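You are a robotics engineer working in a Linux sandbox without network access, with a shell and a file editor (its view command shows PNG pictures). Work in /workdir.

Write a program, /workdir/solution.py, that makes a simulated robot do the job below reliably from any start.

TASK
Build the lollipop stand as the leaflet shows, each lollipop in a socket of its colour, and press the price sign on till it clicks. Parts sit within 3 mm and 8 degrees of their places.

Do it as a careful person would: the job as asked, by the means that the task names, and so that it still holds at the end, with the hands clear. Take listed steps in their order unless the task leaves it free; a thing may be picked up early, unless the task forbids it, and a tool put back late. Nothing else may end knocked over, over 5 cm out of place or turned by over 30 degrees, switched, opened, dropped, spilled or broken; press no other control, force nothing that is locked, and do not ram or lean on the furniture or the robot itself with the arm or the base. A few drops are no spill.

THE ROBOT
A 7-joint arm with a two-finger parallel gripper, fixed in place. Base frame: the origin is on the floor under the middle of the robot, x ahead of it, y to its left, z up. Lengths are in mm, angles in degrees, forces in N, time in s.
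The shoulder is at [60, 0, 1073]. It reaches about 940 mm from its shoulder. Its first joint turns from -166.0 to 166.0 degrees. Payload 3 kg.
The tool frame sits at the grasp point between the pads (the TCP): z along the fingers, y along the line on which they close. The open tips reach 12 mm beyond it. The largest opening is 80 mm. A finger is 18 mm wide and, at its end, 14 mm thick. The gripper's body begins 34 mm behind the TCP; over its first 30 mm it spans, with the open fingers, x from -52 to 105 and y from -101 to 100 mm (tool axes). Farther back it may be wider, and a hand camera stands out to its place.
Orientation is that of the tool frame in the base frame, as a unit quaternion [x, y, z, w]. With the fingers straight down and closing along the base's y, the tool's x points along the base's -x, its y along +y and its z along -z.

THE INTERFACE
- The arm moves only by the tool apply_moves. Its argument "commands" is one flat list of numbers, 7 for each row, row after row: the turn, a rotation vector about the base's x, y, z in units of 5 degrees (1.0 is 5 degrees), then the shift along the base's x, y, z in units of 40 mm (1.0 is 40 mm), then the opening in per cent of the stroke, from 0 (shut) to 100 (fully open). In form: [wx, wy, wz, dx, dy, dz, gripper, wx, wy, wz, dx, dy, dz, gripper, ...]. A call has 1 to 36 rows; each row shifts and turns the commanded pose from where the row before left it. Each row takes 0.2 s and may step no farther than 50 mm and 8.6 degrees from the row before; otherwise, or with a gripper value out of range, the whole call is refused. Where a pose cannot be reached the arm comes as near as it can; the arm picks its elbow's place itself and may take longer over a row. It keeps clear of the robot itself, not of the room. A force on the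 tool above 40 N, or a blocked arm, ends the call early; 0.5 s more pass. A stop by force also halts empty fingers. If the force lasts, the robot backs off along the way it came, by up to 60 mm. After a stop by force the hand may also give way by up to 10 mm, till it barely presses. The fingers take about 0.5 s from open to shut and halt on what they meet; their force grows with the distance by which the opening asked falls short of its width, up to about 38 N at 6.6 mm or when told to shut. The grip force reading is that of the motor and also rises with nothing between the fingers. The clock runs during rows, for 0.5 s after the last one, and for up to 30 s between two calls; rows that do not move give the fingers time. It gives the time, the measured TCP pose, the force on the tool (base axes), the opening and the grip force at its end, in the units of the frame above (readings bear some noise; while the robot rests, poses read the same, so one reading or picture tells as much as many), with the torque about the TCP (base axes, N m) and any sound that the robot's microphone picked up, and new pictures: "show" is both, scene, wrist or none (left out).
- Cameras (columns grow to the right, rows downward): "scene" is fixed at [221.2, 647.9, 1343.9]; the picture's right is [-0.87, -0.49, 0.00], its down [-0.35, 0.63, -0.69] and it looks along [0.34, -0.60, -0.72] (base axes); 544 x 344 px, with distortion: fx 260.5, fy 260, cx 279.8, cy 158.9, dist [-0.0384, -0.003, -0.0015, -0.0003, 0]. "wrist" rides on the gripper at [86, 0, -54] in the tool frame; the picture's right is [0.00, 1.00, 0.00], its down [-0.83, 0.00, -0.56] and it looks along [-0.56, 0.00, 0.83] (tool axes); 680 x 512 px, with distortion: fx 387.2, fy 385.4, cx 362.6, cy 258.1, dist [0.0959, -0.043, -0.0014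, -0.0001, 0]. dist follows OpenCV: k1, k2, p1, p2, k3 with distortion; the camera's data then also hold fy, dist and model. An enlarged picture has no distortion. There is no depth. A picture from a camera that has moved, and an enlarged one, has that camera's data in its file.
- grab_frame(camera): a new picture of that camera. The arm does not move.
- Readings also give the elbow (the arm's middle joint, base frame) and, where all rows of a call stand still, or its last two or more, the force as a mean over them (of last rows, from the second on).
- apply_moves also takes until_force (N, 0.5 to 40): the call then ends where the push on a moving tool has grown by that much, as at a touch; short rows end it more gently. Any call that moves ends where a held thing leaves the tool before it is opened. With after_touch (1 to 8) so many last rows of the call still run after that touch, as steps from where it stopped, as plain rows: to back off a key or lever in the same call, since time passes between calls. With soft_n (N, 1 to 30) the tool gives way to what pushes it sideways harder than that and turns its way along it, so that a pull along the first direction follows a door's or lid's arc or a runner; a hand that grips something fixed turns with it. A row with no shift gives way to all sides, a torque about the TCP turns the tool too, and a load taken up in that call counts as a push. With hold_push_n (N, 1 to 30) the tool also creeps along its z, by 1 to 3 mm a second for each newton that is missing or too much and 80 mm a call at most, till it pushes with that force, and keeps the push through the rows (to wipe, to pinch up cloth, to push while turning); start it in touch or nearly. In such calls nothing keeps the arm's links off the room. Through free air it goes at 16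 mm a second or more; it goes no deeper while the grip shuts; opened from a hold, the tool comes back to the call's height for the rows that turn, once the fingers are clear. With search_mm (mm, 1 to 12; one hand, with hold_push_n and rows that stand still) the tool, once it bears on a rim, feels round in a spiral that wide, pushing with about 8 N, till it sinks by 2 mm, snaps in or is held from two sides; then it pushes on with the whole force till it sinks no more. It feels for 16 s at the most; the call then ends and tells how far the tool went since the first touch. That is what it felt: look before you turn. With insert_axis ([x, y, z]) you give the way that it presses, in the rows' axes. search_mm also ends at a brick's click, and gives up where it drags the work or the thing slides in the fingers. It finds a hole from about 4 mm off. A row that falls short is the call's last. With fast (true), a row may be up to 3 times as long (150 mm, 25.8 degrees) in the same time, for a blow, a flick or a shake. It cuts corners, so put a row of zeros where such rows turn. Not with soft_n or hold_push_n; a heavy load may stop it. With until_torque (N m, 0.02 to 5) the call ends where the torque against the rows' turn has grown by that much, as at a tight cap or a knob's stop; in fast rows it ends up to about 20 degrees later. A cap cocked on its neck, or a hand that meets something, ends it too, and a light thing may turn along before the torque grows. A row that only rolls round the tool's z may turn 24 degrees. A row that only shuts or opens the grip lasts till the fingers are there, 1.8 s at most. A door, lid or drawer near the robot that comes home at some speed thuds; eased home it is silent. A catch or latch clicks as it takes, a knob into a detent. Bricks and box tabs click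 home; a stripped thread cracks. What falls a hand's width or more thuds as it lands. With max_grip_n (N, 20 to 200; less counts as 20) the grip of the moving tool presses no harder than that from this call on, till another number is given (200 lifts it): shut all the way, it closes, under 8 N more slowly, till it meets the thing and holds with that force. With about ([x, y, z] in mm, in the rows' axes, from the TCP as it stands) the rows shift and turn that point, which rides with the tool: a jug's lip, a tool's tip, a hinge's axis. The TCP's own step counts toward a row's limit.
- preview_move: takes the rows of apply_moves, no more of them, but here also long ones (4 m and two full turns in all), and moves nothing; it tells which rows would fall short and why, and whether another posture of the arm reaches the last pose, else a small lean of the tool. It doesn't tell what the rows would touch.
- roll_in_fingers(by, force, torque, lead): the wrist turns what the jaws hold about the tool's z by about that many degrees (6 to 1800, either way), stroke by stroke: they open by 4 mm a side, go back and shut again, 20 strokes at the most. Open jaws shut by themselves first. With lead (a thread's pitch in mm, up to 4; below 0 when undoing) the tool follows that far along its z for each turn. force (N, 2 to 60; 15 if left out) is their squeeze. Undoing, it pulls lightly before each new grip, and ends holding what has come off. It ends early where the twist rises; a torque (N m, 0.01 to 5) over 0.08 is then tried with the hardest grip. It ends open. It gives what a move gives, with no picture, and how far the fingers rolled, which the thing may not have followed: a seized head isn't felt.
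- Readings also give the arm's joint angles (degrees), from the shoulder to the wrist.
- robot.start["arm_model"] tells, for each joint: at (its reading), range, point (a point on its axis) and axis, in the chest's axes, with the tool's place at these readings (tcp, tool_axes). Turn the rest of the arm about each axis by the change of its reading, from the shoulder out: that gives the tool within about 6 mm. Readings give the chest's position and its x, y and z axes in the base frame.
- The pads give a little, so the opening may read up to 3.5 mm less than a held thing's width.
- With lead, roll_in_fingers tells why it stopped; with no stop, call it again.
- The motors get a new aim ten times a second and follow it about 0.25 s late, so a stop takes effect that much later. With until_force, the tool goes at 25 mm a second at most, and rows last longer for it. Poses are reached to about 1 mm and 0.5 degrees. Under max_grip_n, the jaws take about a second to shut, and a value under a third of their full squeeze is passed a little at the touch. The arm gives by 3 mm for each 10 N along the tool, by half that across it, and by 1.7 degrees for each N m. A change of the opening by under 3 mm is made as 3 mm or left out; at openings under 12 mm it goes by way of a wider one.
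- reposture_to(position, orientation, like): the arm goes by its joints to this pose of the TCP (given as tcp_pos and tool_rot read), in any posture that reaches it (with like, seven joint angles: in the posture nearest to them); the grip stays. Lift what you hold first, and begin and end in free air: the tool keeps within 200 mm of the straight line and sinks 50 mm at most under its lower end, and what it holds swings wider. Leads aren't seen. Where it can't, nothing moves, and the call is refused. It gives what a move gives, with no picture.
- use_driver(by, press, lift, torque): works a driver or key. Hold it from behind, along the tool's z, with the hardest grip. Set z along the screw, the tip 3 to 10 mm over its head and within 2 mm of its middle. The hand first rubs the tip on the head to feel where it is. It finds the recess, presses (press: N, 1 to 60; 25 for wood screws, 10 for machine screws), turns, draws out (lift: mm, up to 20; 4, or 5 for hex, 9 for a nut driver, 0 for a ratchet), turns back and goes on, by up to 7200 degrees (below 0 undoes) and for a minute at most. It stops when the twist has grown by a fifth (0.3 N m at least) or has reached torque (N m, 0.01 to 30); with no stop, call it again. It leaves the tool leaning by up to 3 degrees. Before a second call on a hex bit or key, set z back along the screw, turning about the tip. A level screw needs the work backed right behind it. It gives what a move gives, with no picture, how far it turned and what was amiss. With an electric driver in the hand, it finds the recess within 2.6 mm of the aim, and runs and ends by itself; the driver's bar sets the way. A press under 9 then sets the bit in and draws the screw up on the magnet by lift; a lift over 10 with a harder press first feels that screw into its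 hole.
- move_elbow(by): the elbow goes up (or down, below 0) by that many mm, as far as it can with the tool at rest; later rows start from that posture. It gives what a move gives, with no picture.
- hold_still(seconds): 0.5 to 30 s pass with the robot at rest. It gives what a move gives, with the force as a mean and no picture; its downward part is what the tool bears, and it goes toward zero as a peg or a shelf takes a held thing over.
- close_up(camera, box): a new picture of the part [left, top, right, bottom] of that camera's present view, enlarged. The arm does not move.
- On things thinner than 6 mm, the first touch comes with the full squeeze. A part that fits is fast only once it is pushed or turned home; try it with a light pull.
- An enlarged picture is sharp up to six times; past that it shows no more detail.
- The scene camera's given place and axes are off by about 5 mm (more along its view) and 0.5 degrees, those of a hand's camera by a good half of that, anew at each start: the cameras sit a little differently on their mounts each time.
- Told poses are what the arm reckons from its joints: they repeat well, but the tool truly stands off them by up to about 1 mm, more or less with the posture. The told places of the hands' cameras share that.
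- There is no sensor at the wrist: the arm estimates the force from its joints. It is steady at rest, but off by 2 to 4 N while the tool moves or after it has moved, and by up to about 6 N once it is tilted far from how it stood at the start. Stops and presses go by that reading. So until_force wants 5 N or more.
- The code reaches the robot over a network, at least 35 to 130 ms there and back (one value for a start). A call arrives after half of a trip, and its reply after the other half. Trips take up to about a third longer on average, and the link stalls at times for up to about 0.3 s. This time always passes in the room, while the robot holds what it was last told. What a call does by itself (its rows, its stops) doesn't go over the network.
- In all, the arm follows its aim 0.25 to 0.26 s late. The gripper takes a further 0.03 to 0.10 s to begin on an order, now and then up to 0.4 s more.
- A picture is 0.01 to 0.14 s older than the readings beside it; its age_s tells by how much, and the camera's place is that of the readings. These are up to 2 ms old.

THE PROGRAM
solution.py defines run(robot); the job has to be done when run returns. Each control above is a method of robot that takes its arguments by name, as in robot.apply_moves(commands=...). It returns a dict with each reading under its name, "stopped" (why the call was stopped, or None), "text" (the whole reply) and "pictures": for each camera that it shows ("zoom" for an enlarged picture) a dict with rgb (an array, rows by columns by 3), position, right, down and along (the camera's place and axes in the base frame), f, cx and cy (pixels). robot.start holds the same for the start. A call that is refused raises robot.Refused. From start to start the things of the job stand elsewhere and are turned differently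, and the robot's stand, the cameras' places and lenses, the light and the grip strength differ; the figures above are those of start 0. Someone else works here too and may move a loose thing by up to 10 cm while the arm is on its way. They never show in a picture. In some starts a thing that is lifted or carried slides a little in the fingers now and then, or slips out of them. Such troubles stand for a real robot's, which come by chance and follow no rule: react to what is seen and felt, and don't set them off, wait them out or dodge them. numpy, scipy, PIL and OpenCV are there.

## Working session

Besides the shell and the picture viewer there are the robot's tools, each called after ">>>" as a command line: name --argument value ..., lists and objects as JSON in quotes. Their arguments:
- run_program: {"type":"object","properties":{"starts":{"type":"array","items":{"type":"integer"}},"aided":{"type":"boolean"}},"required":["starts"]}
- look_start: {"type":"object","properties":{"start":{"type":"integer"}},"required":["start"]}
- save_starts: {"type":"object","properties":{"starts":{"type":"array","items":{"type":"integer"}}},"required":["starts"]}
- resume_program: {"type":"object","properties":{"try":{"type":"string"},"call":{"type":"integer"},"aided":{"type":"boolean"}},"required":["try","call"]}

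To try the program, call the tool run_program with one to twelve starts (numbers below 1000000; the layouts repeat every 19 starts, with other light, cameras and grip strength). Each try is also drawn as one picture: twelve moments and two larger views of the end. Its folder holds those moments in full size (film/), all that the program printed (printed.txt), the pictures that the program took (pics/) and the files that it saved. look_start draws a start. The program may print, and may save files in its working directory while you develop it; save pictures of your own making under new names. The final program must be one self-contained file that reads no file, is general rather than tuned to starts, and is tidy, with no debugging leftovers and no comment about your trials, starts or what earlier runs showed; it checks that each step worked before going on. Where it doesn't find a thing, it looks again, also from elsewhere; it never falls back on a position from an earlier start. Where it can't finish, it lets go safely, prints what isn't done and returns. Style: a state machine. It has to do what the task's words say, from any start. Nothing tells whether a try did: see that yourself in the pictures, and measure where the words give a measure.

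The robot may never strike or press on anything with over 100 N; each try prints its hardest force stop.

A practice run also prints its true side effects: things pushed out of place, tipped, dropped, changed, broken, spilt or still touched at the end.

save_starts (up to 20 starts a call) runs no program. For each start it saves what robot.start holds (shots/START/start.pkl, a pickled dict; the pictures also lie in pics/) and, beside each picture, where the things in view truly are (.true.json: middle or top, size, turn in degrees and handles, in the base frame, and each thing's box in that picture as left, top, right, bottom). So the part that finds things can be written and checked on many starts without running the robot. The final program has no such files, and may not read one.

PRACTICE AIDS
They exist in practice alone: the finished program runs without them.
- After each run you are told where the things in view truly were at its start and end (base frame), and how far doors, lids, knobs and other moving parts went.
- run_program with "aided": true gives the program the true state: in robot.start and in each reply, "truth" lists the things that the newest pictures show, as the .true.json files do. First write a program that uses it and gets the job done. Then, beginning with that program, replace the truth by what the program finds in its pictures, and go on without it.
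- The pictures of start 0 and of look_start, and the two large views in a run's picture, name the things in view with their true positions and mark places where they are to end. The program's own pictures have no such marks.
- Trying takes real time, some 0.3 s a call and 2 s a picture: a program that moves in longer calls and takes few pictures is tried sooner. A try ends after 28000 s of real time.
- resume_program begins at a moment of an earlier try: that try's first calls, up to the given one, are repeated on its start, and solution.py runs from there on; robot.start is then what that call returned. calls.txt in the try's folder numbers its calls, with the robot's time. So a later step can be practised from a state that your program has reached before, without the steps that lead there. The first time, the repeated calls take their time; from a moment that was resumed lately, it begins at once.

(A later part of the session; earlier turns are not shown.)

```bash
cd /workdir && ls && cat build.sh && cat src/10_geometry.py src/20_shapes.py
```

```text
build.sh
built.py
data
dev.py
geo.py
kin0.py
lib0.py
m1.py
m2.py
m3.py
m4.py
mont.py
pics
pk.py
runs
shots
solution.py
src
start0
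t1.py
t2.py
t3.py
t4.py
t5.py
t6.py
t7.py
tmp
#!/bin/sh
cd /workdir && cat src/[0-9]*.py > built.py
"""Builds the lollipop stand: wheels, lollipops, spacer and price sign on the foot's pole.

Lengths are in mm and angles in degrees. A pose is a 4x4 matrix, in the base frame unless
its name or comment says otherwise. Things are found by fitting the edges of their shapes
to pictures of the wrist camera; `Job` at the end of the file is the state machine.
"""
import copy
import itertools
from collections import namedtuple
from functools import lru_cache, partial

import cv2
import numpy as np
from numpy.linalg import inv, norm
from scipy.ndimage import gaussian_filter1d
from scipy.spatial import ConvexHull, cKDTree
from scipy.spatial.transform import Rotation

# ---------------------------------------------------------------------------- geometry

UP = np.array([0.0, 0.0, 1.0])


def unit(vectors):
    return vectors / (norm(vectors, axis=-1, keepdims=True) + 1e-12)


def frame(rotation, position):
    pose = np.eye(4)
    pose[:3, :3], pose[:3, 3] = rotation, position
    return pose


def shift(x=0.0, y=0.0, z=0.0):
    return frame(np.eye(3), (x, y, z))


def turn(axis, angle):
    return frame(Rotation.from_euler(axis, angle, degrees=True).as_matrix(), 0)


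def twist(six):
    """The pose given by a shift (first three) and a rotation vector (last three)."""
    return frame(Rotation.from_rotvec(np.radians(six[3:])).as_matrix(), six[:3])


def apply(pose, points):
    return np.asarray(points, float) @ pose[:3, :3].T + pose[:3, 3]


def heading(vector):
    return np.degrees(np.arctan2(vector[1], vector[0]))


def level(angle):
    """The level unit vector with that heading."""
    return turn("z", angle)[:3, 0]


def wrap(angle, period=360.0):
    return (angle + period / 2) % period - period / 2


def lean(pose):
    """The angle between a pose's z axis and the vertical."""
    return np.degrees(np.arccos(np.clip(pose[2, 2], -1, 1)))


def distance(a, b):
    return norm(a[:3, 3] - b[:3, 3])


def rotation_between(a, b):
    """The rotation vector, in base axes, that turns pose a into pose b."""
    return Rotation.from_matrix(b[:3, :3] @ a[:3, :3].T).as_rotvec(degrees=True)


# ---------------------------------------------------------------------------- shapes

# Hue, tolerance of the hue, least and greatest saturation.
COLOURS = {
    "red": (-3, 16, 0.42, 2.0),
    "green": (125, 36, 0.27, 2.0),
    "yellow": (49, 14, 0.52, 2.0),
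    "blue": (219, 13, 0.44, 2.0),
    "orange": (21, 9, 0.62, 2.0),
    "wood": (30, 8, 0.34, 0.70),
}
ANY = "any"  # A piece whose edges are sought by contrast alone.
BULK = "bulk"  # A piece that hides and blocks, but whose edges aren't sought.


def box(x, y, z):
    return np.array(list(itertools.product(x, y, z)), float)


def lathe(profile, sides=24):
    """Corners of the body that a list of (radius, height) sweeps round z."""
    angles = (np.arange(sides) + 0.5) * 2 * np.pi / sides
    return np.array([(r * np.cos(a), r * np.sin(a), z) for r, z in profile for a in angles])


def square(profile):
    """Corners of the square column with a list of (half width, height)."""
    return lathe([(half * np.sqrt(2), z) for half, z in profile], 4)


class Shape:
    """A rigid thing made of convex pieces, each given as (corners, colour)."""

    def __init__(self, pieces):
        self.pieces = pieces
        self.hulls = []
        samples = []
        for index, (corners, colour) in enumerate(pieces):
            hull = ConvexHull(corners)
            middle = corners.mean(0)
            planes = np.unique(hull.equations.round(5), axis=0)
            self.hulls.append((planes, middle, norm(corners - middle, axis=1).max()))
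            code = list(COLOURS).index(colour) if colour in COLOURS else -1 - (colour == BULK)
            samples += [np.r_[row, index, code] for row in self._edge_samples(hull)]
        samples = np.array(samples)
        self.points, self.tangents, self.face_a, self.face_b = np.split(samples[:, :12], 4, 1)
        self.spacing = samples[:, 12]
        self.piece, self.colour = samples[:, 13:].astype(int).T
        self.rank = np.arange(len(samples)) * 0.618034 % 1
        self.middle = (self.points.min(0) + self.points.max(0)) / 2
        self.radius = norm(self.points - self.middle, axis=1).max()
        self.cloud = self.points[np.unique(self.points // 7, axis=0, return_index=True)[1]]

    @staticmethod
    def _edge_samples(hull):
        """Points about 1 mm apart on a hull's edges, with direction, faces and spacing."""
        normals = hull.equations[:, :3]
        for face, neighbours in enumerate(hull.neighbors):
            for opposite, other in enumerate(neighbours):
                if other > face and normals[face] @ normals[other] < 0.9995:
                    a, b = hull.points[np.delete(hull.simplices[face], opposite)]
                    length = norm(b - a)
                    count = int(np.ceil(length))
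                    rest = np.r_[(b - a) / length, normals[face], normals[other], length / count]
                    for i in range(count):
                        yield np.r_[a + (b - a) * (i + 0.5) / count, rest]

    def edges_seen_from(self, eye):
        """Indices of the samples on outlines and creases, and the colour inside each."""
        sight = eye - self.points
        front_a = (self.face_a * sight).sum(1) > 0
        front_b = (self.face_b * sight).sum(1) > 0
        outline = front_a != front_b
        crease = front_a & front_b & ((self.face_a * self.face_b).sum(1) < 0.9)
        chosen = np.flatnonzero((outline | crease) & (self.colour > -2))
        return chosen, np.where(outline[chosen], self.colour[chosen], -1)

    def hides(self, points, eye, margin, owners=None):
        """Which points the shape, grown by the margin, hides from the eye (own frame)."""
        hidden = np.zeros(len(points), bool)
        sight = eye - points
        rays = unit(sight)
        for index, (planes, middle, radius) in enumerate(self.hulls):
            near = ~hidden & (norm(np.cross(rays, middle - eye), axis=1) < radius + margin)
            if owners is not None:
                near &= owners != index
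            if not near.any():
                continue
            room = margin - planes[:, 3] - points[near] @ planes[:, :3].T
            pace = sight[near] @ planes[:, :3].T + 1e-9
            enters = np.where(pace < 0, room / pace, 0).max(1)
            leaves = np.where(pace > 0, room / pace, 1).min(1)
            hidden[near] = np.maximum(enters, 0) < np.minimum(leaves, 1)
        return hidden


POLE_TOP = 205.0
LARGE_SEAT = 21.5  # Heights of the parts' undersides on the stand, above the table.
SPACER_SEAT = LARGE_SEAT + 35
SMALL_SEAT = SPACER_SEAT + 45
SIGN_SEAT = 186.0
SIGN_HEIGHT = 86.2
SOCKET_FLOOR, SOCKET_TOP = 5.0, 25.0  # Above a wheel's underside.
BALL_RADIUS = 12.5
STICK = 75.5  # From a lollipop's tip to the middle of its ball, which is its origin.
BALL_IN_BLOCK = 81.5
LARGE_SOCKETS = [(colour, turn("z", 45 * i) @ shift(72))
                 for i, colour in enumerate(["red", "green"] * 4)]
SMALL_SOCKETS = [("yellow", turn("z", 90 * i) @ shift(38)) for i in range(4)]
SIGN_LYING = shift(-15, 0, 21.9) @ turn("z", 90) @ turn("x", 103.2)  # Plate towards +x.


def foot_shape(pole):
    disc = lathe([(62, 0), (62, 10), (58, 12), (40, 16), (10, LARGE_SEAT)], 48)
    return Shape([(disc, "blue"), (square([(7, 20), (7, POLE_TOP - 4), (4.8, POLE_TOP)]), pole)])


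def wheel_shape(radius, sockets):
    socket = lathe([(7.5, SOCKET_FLOOR), (6.5, SOCKET_TOP)])
    return Shape([(lathe([(radius, 0), (radius, 5)], 32), BULK), (square([(14, 5), (14, 35)]), ANY)]
                 + [(apply(place, socket), colour) for colour, place in sockets])


def lollipop_shape(colour, rest):
    """The ball's upper half in its colour; `rest` tells how the other edges are sought."""
    arc = np.linspace(0.21, 1.45, 9)
    dome = lathe(zip(BALL_RADIUS * np.cos(arc), BALL_RADIUS * np.sin(arc)))
    return Shape([
        (dome, colour),
        (dome * [1, 1, -1], BULK if rest == BULK else colour),
        (lathe([(13, -2.6), (13, 2.6)]), BULK),  # The wrapper's band and frill.
        (lathe([(3, -11), (7.5, -24)], 12), BULK),
        (lathe([(2, -24), (2, 1.2 - STICK), (1, -STICK)], 16), rest),
    ])


def sign_shape():
    """Origin under the cap, z up the sign, x along its plate."""
    return Shape([(square([(16, 0), (16, 28), (12, 31.7)]), "orange"),
                  (box((-44.9, 44.9), (-2.4, 2.4), (31.7, SIGN_HEIGHT)), ANY)])


@lru_cache(maxsize=64)
def fingers(width):
    """Both fingers at an opening, in the tool frame."""
    across, along = (-8.8, 8.8), (-5.73, 9.39)
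    beam = np.vstack([box(across, (7.8, 14.25), along[:1]), box((-10.5, 10.5), (22, 36), (-36,))])
    finger = [(box(across, (0, 9.43), along), ANY), (box(across, (9.43, 14.25), along), ANY),
              (beam, BULK)]
    return Shape([((corners + [0, width / 2, 0]) * [1, side, 1], colour)
                  for corners, colour in finger for side in (1, -1)])
```

```bash
cd /workdir && cat src/30_vision.py
```

```text
# ---------------------------------------------------------------------------- vision

Fit = namedtuple("Fit", "pose score seen")  # score: share of the seen edges that matched
NO_FIT = Fit(None, 0.0, 0)
# One row per edge sample: where it is, the direction in which the picture measures it, the
# noise of that, the length of a step along it, and the result of View.edges_along.
Evidence = namedtuple("Evidence", "points across noise step places quality")
STEPS = np.arange(-24, 25)
TRIALS = np.vstack([np.zeros(6), np.random.default_rng(0).normal(size=(2000, 6))])


def camera_pose(picture):
    axes = np.column_stack([picture["right"], picture["down"], picture["along"]])
    return frame(Rotation.from_matrix(axes).as_matrix(), picture["position"])


def colour_shares(rgb):
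    """How much each pixel is of each of the COLOURS, from 0 to 1."""
    hsv = cv2.cvtColor(rgb / 255, cv2.COLOR_RGB2HSV)
    hue, saturation, value = hsv[..., :1], hsv[..., 1:2], hsv[..., 2:]
    middle, tolerance, least, most = np.float32(list(COLOURS.values())).T
    inside = np.minimum((tolerance - np.abs(wrap(hue - middle))) / 4,
                        np.minimum(saturation - least, most - saturation) / 0.12)
    return np.clip(np.minimum(inside, (value - 0.05) / 0.04) + 0.5, 0, 1)


class View:
    """A picture of the wrist camera, with the camera's pose and what hides its sight."""

    def __init__(self, picture, pose, blockers=()):
        self.rgb = np.float32(picture["rgb"])
        self.pose = pose
        self.blockers = list(blockers)
        self.focal = np.array([picture["f"], picture.get("fy", picture["f"])])
        self.centre = np.array([picture["cx"], picture["cy"]])
        self.distortion = np.array(picture.get("dist", np.zeros(5)), float)
        self.size = np.array(self.rgb.shape[1::-1])

    def project(self, points):
        """Pixels of points, and the pixels per mm there."""
        local = apply(inv(self.pose), np.atleast_2d(points))
        depth = np.maximum(local[:, 2], 1)
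        x, y = np.clip(local[:, :2].T / depth, -1.3, 1.3)
        k1, k2, p1, p2, k3 = self.distortion
        r2 = x * x + y * y
        radial = 1 + r2 * (k1 + r2 * (k2 + r2 * k3))
        bent = np.column_stack([x * radial + 2 * p1 * x * y + p2 * (r2 + 2 * x * x),
                                y * radial + 2 * p2 * x * y + p1 * (r2 + 2 * y * y)])
        return bent * self.focal + self.centre, self.focal[0] / depth

    def shows(self, pixels, border=4):
        return ((pixels > border) & (pixels < self.size - 1 - border)).all(1)

    def rays(self, pixels):
        bent = (np.reshape(pixels, (-1, 1, 2)) - self.centre) / self.focal
        flat = cv2.undistortPoints(bent, np.eye(3), self.distortion)[:, 0]
        return np.column_stack([flat, np.ones(len(flat))]) @ self.pose[:3, :3].T

    def at_height(self, pixels, height):
        rays = self.rays(pixels)
        drop = (self.pose[2, 3] - height) / np.maximum(-rays[:, 2:], 1e-3)
        return self.pose[:3, 3] + rays * drop

    def hidden(self, points, blockers=()):
        hidden = np.zeros(len(points), bool)
        for shape, pose in self.blockers + list(blockers):
            own = inv(pose)
            eye, local = apply(own, self.pose[:3, 3]), apply(own, points)
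            miss = norm(np.cross(unit(local - eye), shape.middle - eye), axis=1)
            near = np.flatnonzero(~hidden & (miss < shape.radius + 1))
            if len(near):
                hidden[near] = shape.hides(local[near], eye, 0.8)
        return hidden

    def patches(self, colour):
        """The outlines of the picture's patches of a colour, in pixels."""
        if not hasattr(self, "shares"):
            self.shares = colour_shares(cv2.GaussianBlur(self.rgb, (0, 0), 0.7))
        mask = np.uint8(self.shares[..., list(COLOURS).index(colour)] > 0.5)
        outlines = cv2.findContours(mask, cv2.RETR_EXTERNAL, cv2.CHAIN_APPROX_SIMPLE)[0]
        return [np.float64(cv2.convexHull(o)[:, 0]) for o in outlines if cv2.contourArea(o) > 8]

    def spots(self, colour, height, least, most):
        """Middles, at a height, of the patches whose width in mm lies within the limits."""
        found = []
        for outline in self.patches(colour):
            moments = cv2.moments(np.float32(outline))
            pixel = np.array([moments["m10"], moments["m01"]]) / moments["m00"]
            point = self.at_height(pixel, height)[0]
            width = (2 * np.sqrt(moments["m00"] / np.pi) + 1) / self.project(point)[1][0]
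            if least < width < most:
                found.append(point)
        return np.reshape(found, (-1, 3))

    def visible_edges(self, shape, pose, blockers):
        """The shape's edge samples that the picture should show, about 3 pixels apart."""
        eye = apply(inv(pose), self.pose[:3, 3])
        chosen, colours = shape.edges_seen_from(eye)
        points = apply(pose, shape.points[chosen])
        pixels, scale = self.project(points)
        slant = norm(np.cross(unit(shape.points[chosen] - eye), shape.tangents[chosen]), axis=1)
        keep = self.shows(pixels) & (shape.rank[chosen] < shape.spacing[chosen] * scale * slant / 3)
        keep[keep] = ~shape.hides(shape.points[chosen[keep]], eye, -0.1, shape.piece[chosen[keep]])
        keep[keep] = ~self.hidden(points[keep], blockers)
        return chosen[keep], colours[keep]

    def edges_along(self, pixels, normals, colours, step):
        """For each step along each normal: the exact place of an edge there, in steps,
        and its quality from 0 (no edge, or not of that colour) to 1."""
        line = pixels[:, None] + step * STEPS[:, None] * normals[:, None]
        aside = normals[:, None, ::-1] * [1.2, -1.2]
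        profile = sum(cv2.remap(self.rgb, np.float32(line + k * aside), None, cv2.INTER_LINEAR,
                                borderMode=cv2.BORDER_REPLICATE) for k in (-2, -1, 0, 1, 2)) / 5
        blur = max(0.7, 1 / step)
        change = norm(gaussian_filter1d(profile, blur, axis=1, order=1), axis=2) * blur * 2.5
        contrast = change / (gaussian_filter1d(profile.mean(2), 3, axis=1) + 20)
        before, after = np.roll(change, 1, 1), np.roll(change, -1, 1)
        side = int(np.ceil(2.5 / step))
        peak = (change >= before) & (change > after) & (np.abs(STEPS) <= STEPS[-1] - side)
        grain = np.clip(2.5 * np.median(contrast), 0.015, 0.06)
        quality = peak * (0.7 * contrast ** 2 / (contrast ** 2 + grain ** 2)
                          + 0.3 * np.minimum(contrast / 0.15, 1))
        tinted = np.flatnonzero(colours >= 0)
        if len(tinted):
            share = colour_shares(profile[tinted])[np.arange(len(tinted)), :, colours[tinted]]
            border = np.roll(share, side, 1) - np.roll(share, -side, 1)
            quality[tinted] *= np.clip(1.5 * border, 0.25, 1)
        return STEPS + peak * (before - after) / (2 * (before - 2 * change + after) - 1e-9), quality

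    def compare(self, shape, pose, edges, reach):
        """The picture's edges up to about twice `reach` mm to either side of the shape's."""
        chosen, colours = edges
        points = apply(pose, shape.points[chosen])
        tangents = shape.tangents[chosen] @ pose[:3, :3].T
        outward = (shape.face_a[chosen] + shape.face_b[chosen]) @ pose[:3, :3].T
        across = unit(np.cross(points - self.pose[:3, 3], tangents))
        across *= np.where((across * outward).sum(1) < 0, -1, 1)[:, None]
        pixels = self.project(points)[0]
        normals = unit(self.project(points + 0.1 * tangents)[0] - pixels)[:, ::-1] * [1, -1]
        scale = ((self.project(points + 0.1 * across)[0] - pixels) * normals).sum(1) * 10
        normals, scale = normals * np.sign(scale)[:, None], np.abs(scale) + 1e-6
        step = max(0.5, reach * scale.mean() / 10)
        places, quality = self.edges_along(pixels, normals, colours, step)
        return Evidence(points, across, np.hypot(0.2, 1 / scale), step / scale, places, quality)


def vote(evidence, slopes, trials):
    """The trial offset that lays the most edge samples on edges of the picture."""
    smeared = np.max([np.roll(evidence.quality, k, 1) * (1 - 0.05 * k * k) for k in range(-3, 4)], 0)
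    columns = np.clip(np.rint(trials @ (slopes.T / evidence.step)), STEPS[0], STEPS[-1]) - STEPS[0]
    support = smeared[np.arange(len(slopes)), columns.astype(int)].mean(1)
    return trials[np.argmax(support - 0.002 * np.square(TRIALS).sum(1))]


def nearest_edges(evidence, reach):
    """Each sample's gap in mm to its likeliest edge, and that edge's quality."""
    gaps = evidence.places * evidence.step[:, None]
    width = np.maximum(reach, 1.5 * evidence.noise)[:, None]
    best = np.argmax(evidence.quality * np.exp(-0.5 * (gaps / width) ** 2), 1)
    rows = np.arange(len(best))
    return gaps[rows, best], evidence.quality[rows, best]


def align(shape, guess, views, spread, blockers=(), pivot=None):
    """Fits a shape to the views: coarsely by votes, then finely by least squares.

    `spread` is how far the guess may be off along and about the axes of the pivot, which
    by default are the base's axes at the shape's origin.
    """
    pivot = shift(*guess[:3, 3]) if pivot is None else pivot
    spread = np.array(spread, float)
    lever = shape.radius + norm(apply(guess, shape.middle) - pivot[:3, 3])
    widest = np.hypot(spread[:3].max(), 0.7 * lever * np.radians(spread[3:].max()))
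    pose, offset = guess, np.zeros(6)
    for stage, share in enumerate((1, 0.45, 0.25, 0.15, 0.1, 0.05, 0, 0)):
        reach = max(share * widest, 0.3)
        if stage in (0, 1, 2, 5):
            seen = [(view, view.visible_edges(shape, pose, blockers)) for view in views]
            seen = [(view, edges) for view, edges in seen if len(edges[0]) > 5]
        if not seen:
            return NO_FIT
        found = zip(*(view.compare(shape, pose, edges, reach) for view, edges in seen))
        evidence = Evidence(*map(np.concatenate, found))
        arms = np.cross(evidence.points - apply(pivot, offset[:3]), evidence.across)
        slopes = np.hstack([evidence.across @ pivot[:3, :3], np.radians(arms @ pivot[:3, :3])])
        if stage < 2:
            offset += vote(evidence, slopes, TRIALS * spread * share)
        else:
            gaps, quality = nearest_edges(evidence, reach)
            noise = evidence.noise
            weights = quality / noise ** 2 / (1 + (gaps / np.maximum(reach, noise)) ** 2) ** 2
            offset += np.linalg.solve(np.diag(spread ** -2) + slopes.T * weights @ slopes,
                                      slopes.T @ (weights * gaps) - offset / spread ** 2)
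        pose = pivot @ twist(offset) @ inv(pivot) @ guess
    return Fit(pose, np.mean(quality * np.exp(-0.5 * (gaps / noise) ** 2)), len(gaps))


def best_of(fits):
    return max(fits, key=lambda fit: fit.score, default=NO_FIT)
```

```bash
cd /workdir && cat src/40_kinds.py src/45_scene.py
```

```text
# ---------------------------------------------------------------------------- the kit

def hand(direction, tilt):
    """Fingers down, then tilted towards a heading; the camera is on the side behind."""
    return turn("z", direction) @ turn("y", 180 - tilt)


def foot_guesses(view, table):
    return [shift(x, y, table) for x, y, _ in view.spots("blue", table + 12, 100, 150)]


def block_guesses(view, table):
    guesses = []
    for outline in view.patches("wood"):
        corners = view.at_height(outline, table + 24)[:, :2]
        (x, y), (width, length), angle = cv2.minAreaRect(np.float32(corners))
        if 110 < min(width, length) < 190 and 170 < max(width, length) < 270:
            guesses.append(shift(x, y, table) @ turn("z", angle + 90 * (width > length)))
    return guesses


def wheel_guesses(sockets, view, height):
    """Poses that put two neighbouring sockets on spots, and most of the others too."""
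    spots = {colour: view.spots(colour, height + 17, 8, 28)[:, :2] for colour, _ in sockets}
    (first, first_place), (second, second_place) = sockets[:2]
    side = (second_place - first_place)[:2, 3]
    rated = []
    for a, b in itertools.product(spots[first], spots[second]):
        if abs(norm(b - a) - norm(side)) < 9:
            pose = shift(*a, height) @ turn("z", heading(b - a) - heading(side)) @ inv(first_place)
            misses = [norm(spots[c] - (pose @ place)[:2, 3], axis=1).min() for c, place in sockets]
            rated.append((np.minimum(misses, 20).mean(), pose))
    return [pose for miss, pose in sorted(rated, key=lambda r: r[0])[:3] if miss < 14]


def spacer_guesses(view, table):
    spots = view.spots("blue", table + 20, 24, 66)
    standing = [turn("z", yaw) for yaw in (0, 30, 60)]
    lying = [turn("z", yaw) @ shift(-22.5, 0, 14) @ turn("y", 90) for yaw in range(0, 180, 30)]
    return [shift(x, y, table) @ rest for x, y, _ in spots for rest in standing + lying]


def sign_guesses(view, table):
    return [shift(x, y, table) @ turn("z", yaw) @ SIGN_LYING
            for x, y, _ in view.spots("orange", table + 20, 22, 62) for yaw in range(0, 360, 24)]


def lying_lollipop_guesses(colour, view, height):
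    return [shift(x, y, height + 13) @ turn("z", yaw) @ turn("y", 81.5)
            for x, y, _ in view.spots(colour, height + 13, 14, 38) for yaw in range(0, 360, 20)]


def wheel_grasps(sockets, tilts, skews):
    """By a socket, with the fingers pointing at the hub."""
    return [place @ shift(z=22.5) @ hand(180 + skew, tilt)
            for _, place in sockets for tilt in tilts for skew in skews]


def top_grasps(height, tilts, step):
    return [shift(z=height) @ hand(direction, tilt)
            for tilt in tilts for direction in range(0, 360, step)]


def sign_grasps(tilts):
    """By the sides of the cap, from either face."""
    return [turn("z", face) @ shift(0, 4, 18) @ hand(-90, tilt) @ turn("z", roll)
            for face in (0, 180) for tilt in tilts for roll in (0, 180)]


# shape: all its edges; outline: those that can be told from afar; width and opening: of the
# fingers on it and beside it; grasps: tool poses in its frame, in tiers of falling preference;
# turns: the moves that leave it looking the same.
Kind = namedtuple("Kind", "name shape outline guesses width opening grasps turns",
                  defaults=(None,) * 4)
QUARTERS = [turn("z", angle) for angle in range(0, 360, 90)]
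SPACER_FLIP = shift(z=45) @ turn("y", 180)


def wheel_kind(name, radius, sockets, tilts):
    shape = wheel_shape(radius, sockets)
    grasps = [wheel_grasps(sockets, tilts, (0,)), wheel_grasps(sockets, tilts, (-25, 25))]
    return Kind(name, shape, shape, partial(wheel_guesses, sockets), 14, 34, grasps, QUARTERS)


def lollipop_kind(colour):
    tiers = [(0,), (-12, 12), (-25, 25), (-40, 40), (-50, 50), (-62, 62)]
    return Kind(colour + " lollipop", lollipop_shape(colour, ANY), lollipop_shape(colour, BULK),
                partial(lying_lollipop_guesses, colour), 25, 36,
                [top_grasps(0, tilts, 15) for tilts in tiers],
                [turn("z", angle) for angle in range(0, 360, 15)])


def spacer_kind():
    shape = Shape([(square([(14, 0), (14, 45)]), "blue")])
    tiers = [(48, (0,)), (46, (-15, 15)), (43, (-30, 30)), (41, (-42, 42)), (38, (-55, 55))]
    grasps = [[flip @ grasp for grasp in top_grasps(height, tilts, 90)
               for flip in (np.eye(4), SPACER_FLIP)] for height, tilts in tiers]
    return Kind("spacer", shape, shape, spacer_guesses, 28, 46, grasps, QUARTERS)


def plain_kind(name, shape, *rest):
    return Kind(name, shape, shape, *rest)


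FOOT = Kind("foot", foot_shape(ANY), foot_shape(BULK), foot_guesses, 14, 36,
            [top_grasps(POLE_TOP - 16, tilts, 90) for tilts in ((0,), (-12, 12), (-25, 25))])
BLOCK = plain_kind("block", Shape([(box((-72, 72), (-108, 108), (0, 24)), "wood")]), block_guesses)
LARGE_WHEEL = wheel_kind("large wheel", 82, LARGE_SOCKETS, (12, 22, 30))
SMALL_WHEEL = wheel_kind("small wheel", 48, SMALL_SOCKETS, (33,))
SPACER = spacer_kind()
SIGN = plain_kind("price sign", sign_shape(), sign_guesses, 32, 50,
                  [sign_grasps((70, 60)), sign_grasps((78, 54))], QUARTERS)
LOLLIPOPS = {colour: lollipop_kind(colour) for colour in ("red", "green", "yellow")}


# ---------------------------------------------------------------------------- the scene

FOUND = 0.55  # The least score of a fit that is believed.
SHOULDER = np.array([60.0, 0.0, 0.0])  # On the floor under the shoulder.


def flat(slide, spin):
    """The spread of a thing that may have slid and spun on its support."""
    return (slide, slide, 0.7, 0.2, 0.2, spin)


def bearing(point):
    return heading(point - SHOULDER)


def span(point):
    return norm((point - SHOULDER)[:2])


class Thing:
    def __init__(self, kind, pose):
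        self.kind, self.pose = kind, pose
        self.mounted = False

    @property
    def middle(self):
        return apply(self.pose, self.kind.shape.middle)

    @property
    def cloud(self):
        return apply(self.pose, self.kind.shape.cloud)


def triangulate(first, second):
    """The places of the corner features that two views share."""
    sift = cv2.SIFT_create(3000, contrastThreshold=0.012)
    (keys_a, marks_a), (keys_b, marks_b) = (
        sift.detectAndCompute(np.uint8(view.rgb.mean(2)), None) for view in (first, second))
    pairs = cv2.BFMatcher().knnMatch(marks_a, marks_b, 2) if min(len(keys_a), len(keys_b)) > 2 else []
    matches = [best for best, next_best in pairs if best.distance < 0.85 * next_best.distance]
    if not matches:
        return np.zeros((0, 3))
    rays_a = unit(first.rays([keys_a[match.queryIdx].pt for match in matches]))
    rays_b = unit(second.rays([keys_b[match.trainIdx].pt for match in matches]))
    baseline = (second.pose - first.pose)[:3, 3]
    normals = np.cross(rays_a, rays_b)
    ranges = (np.cross(baseline, rays_b) * normals).sum(1) / (np.square(normals).sum(1) + 1e-12)
    sound = (np.abs(unit(normals) @ baseline) < 3) & (ranges > 200)
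    return (first.pose[:3, 3] + ranges[:, None] * rays_a)[sound]


def board_through(points, table):
    """A grid of points over the steep board that most of the points lie on, if there is one."""
    if len(points) < 40:
        return None
    triples = points[np.random.default_rng(0).integers(len(points), size=(500, 3))]
    normals = unit(np.cross(triples[:, 1] - triples[:, 0], triples[:, 2] - triples[:, 0]))
    steep = norm(normals[:, :2], axis=1) > 0.7
    on_plane = (np.abs((points - triples[:, :1]) @ normals[..., None])[..., 0] < 4) & steep[:, None]
    points = points[on_plane[on_plane.sum(1).argmax()]]
    if len(points) < 40:
        return None
    middle = points.mean(0)
    normal = np.linalg.svd(points - middle, full_matrices=False)[2][2]
    across = unit(np.cross(UP, normal))
    slope = unit(UP - normal * normal[2])
    sideways = np.sort((points - middle) @ across)
    sideways = max(np.split(sideways, np.flatnonzero(np.diff(sideways) > 90) + 1), key=len)
    columns = np.arange(sideways[0] - 45, sideways[-1] + 45, 12)
    rows = np.arange(table - middle[2], points[:, 2].max() + 30 - middle[2], 10) / slope[2]
    return (middle + columns[:, None, None] * across + rows[:, None] * slope).reshape(-1, 3)


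class Scene:
    """What is known of the table and the things on it."""

    def __init__(self):
        self.table = None
        self.things = []
        self.clutter = np.zeros((0, 3))  # Points on the leaflet and on whatever else stands near.
        self.ground = None  # A polygon that is known to lie on the table.

    def one(self, kind):
        return next((thing for thing in self.things if thing.kind is kind), None)

    def loose(self, kind):
        return [thing for thing in self.things if thing.kind is kind and not thing.mounted]

    def blockers(self, *apart):
        return [(thing.kind.shape, thing.pose) for thing in self.things if thing not in apart]

    def obstacles(self, *apart):
        return np.vstack([self.clutter] + [t.cloud for t in self.things if t not in apart])

    def measure_table(self, views):
        """The table's height, from the one at which the views agree on the foot's disc."""
        fits = [align(FOOT.outline, shift(x, y, height), views, (8, 8, 14, 0.1, 0.1, 0.1))
                for height in range(500, 1000, 25) for view in views
                for x, y, _ in view.spots("blue", height + 12, 118, 132)]
        fit = best_of([fit for fit in fits if fit.seen > 80])
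        if fit.score > FOUND:
            self.table = fit.pose[2, 3]

    def search(self, kind, views, height, shape=None, apart=()):
        """The best fit of a kind of thing that rests at a height anywhere in the views."""
        shape = shape or kind.outline
        blockers = self.blockers(*apart)
        fits = []
        for view in views:
            for guess in kind.guesses(view, height):
                if span(guess[:3, 3]) < 1100:
                    fits.append(align(shape, guess, [view], flat(5, 10), blockers))
        likeliest = sorted((f for f in fits if f.seen > 25), key=lambda fit: -fit.score)[:6]
        return best_of([align(shape, fit.pose, views, flat(2, 3), blockers) for fit in likeliest])

    def find(self, kind, views):
        """Looks for the one loose thing of a kind; tells whether it was found."""
        thing = self.one(kind)
        fit = self.search(kind, views, self.table, apart=[thing])
        if fit.score < FOUND:
            return False
        if thing:
            thing.pose = fit.pose
        else:
            self.things.append(Thing(kind, fit.pose))
        return True

    def find_lollipops(self, views):
        """Replaces the known loose lollipops by those that the views show in the block."""
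        block = self.one(BLOCK).pose
        for colour, kind in LOLLIPOPS.items():
            self.things = [t for t in self.things if t.kind is not kind or t.mounted]
            for view in views:
                for x, y, _ in view.spots(colour, self.table + BALL_IN_BLOCK + 3, 13, 38):
                    guess = shift(x, y, self.table + BALL_IN_BLOCK)
                    in_block = (np.abs((inv(block) @ guess)[:2, 3]) < (68, 104)).all()
                    if in_block and all(distance(guess, t.pose) > 20 for t in self.things):
                        fit = align(kind.outline, guess, views, flat(4, 0.1), self.blockers())
                        if fit.score > FOUND:
                            self.things.append(Thing(kind, fit.pose))

    def find_clutter(self, pairs):
        """Maps the leaflet and other things that rise from the table; tells whether the
        leaflet was among them."""
        points = np.vstack([triangulate(*pair) for pair in pairs])
        points = points[np.abs(points[:, 2] - self.table - 215) < 200]
        points = points[cKDTree(self.obstacles()).query(points)[0] > 30]
        near = norm(points[:, :2] - self.one(FOOT).pose[:2, 3], axis=1) < 650
        board = board_through(points[near], self.table)
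        if board is None:
            return False
        crowded = cKDTree(points).query_ball_point(points, 30, return_length=True) > 4
        self.clutter = np.vstack([board, points[crowded]])
        return True

    def mark_ground(self):
        """The table reaches at least as far as the things on it."""
        points = self.obstacles()
        self.ground = cv2.convexHull(np.float32(points[points[:, 2] < self.table + 8, :2]))
```

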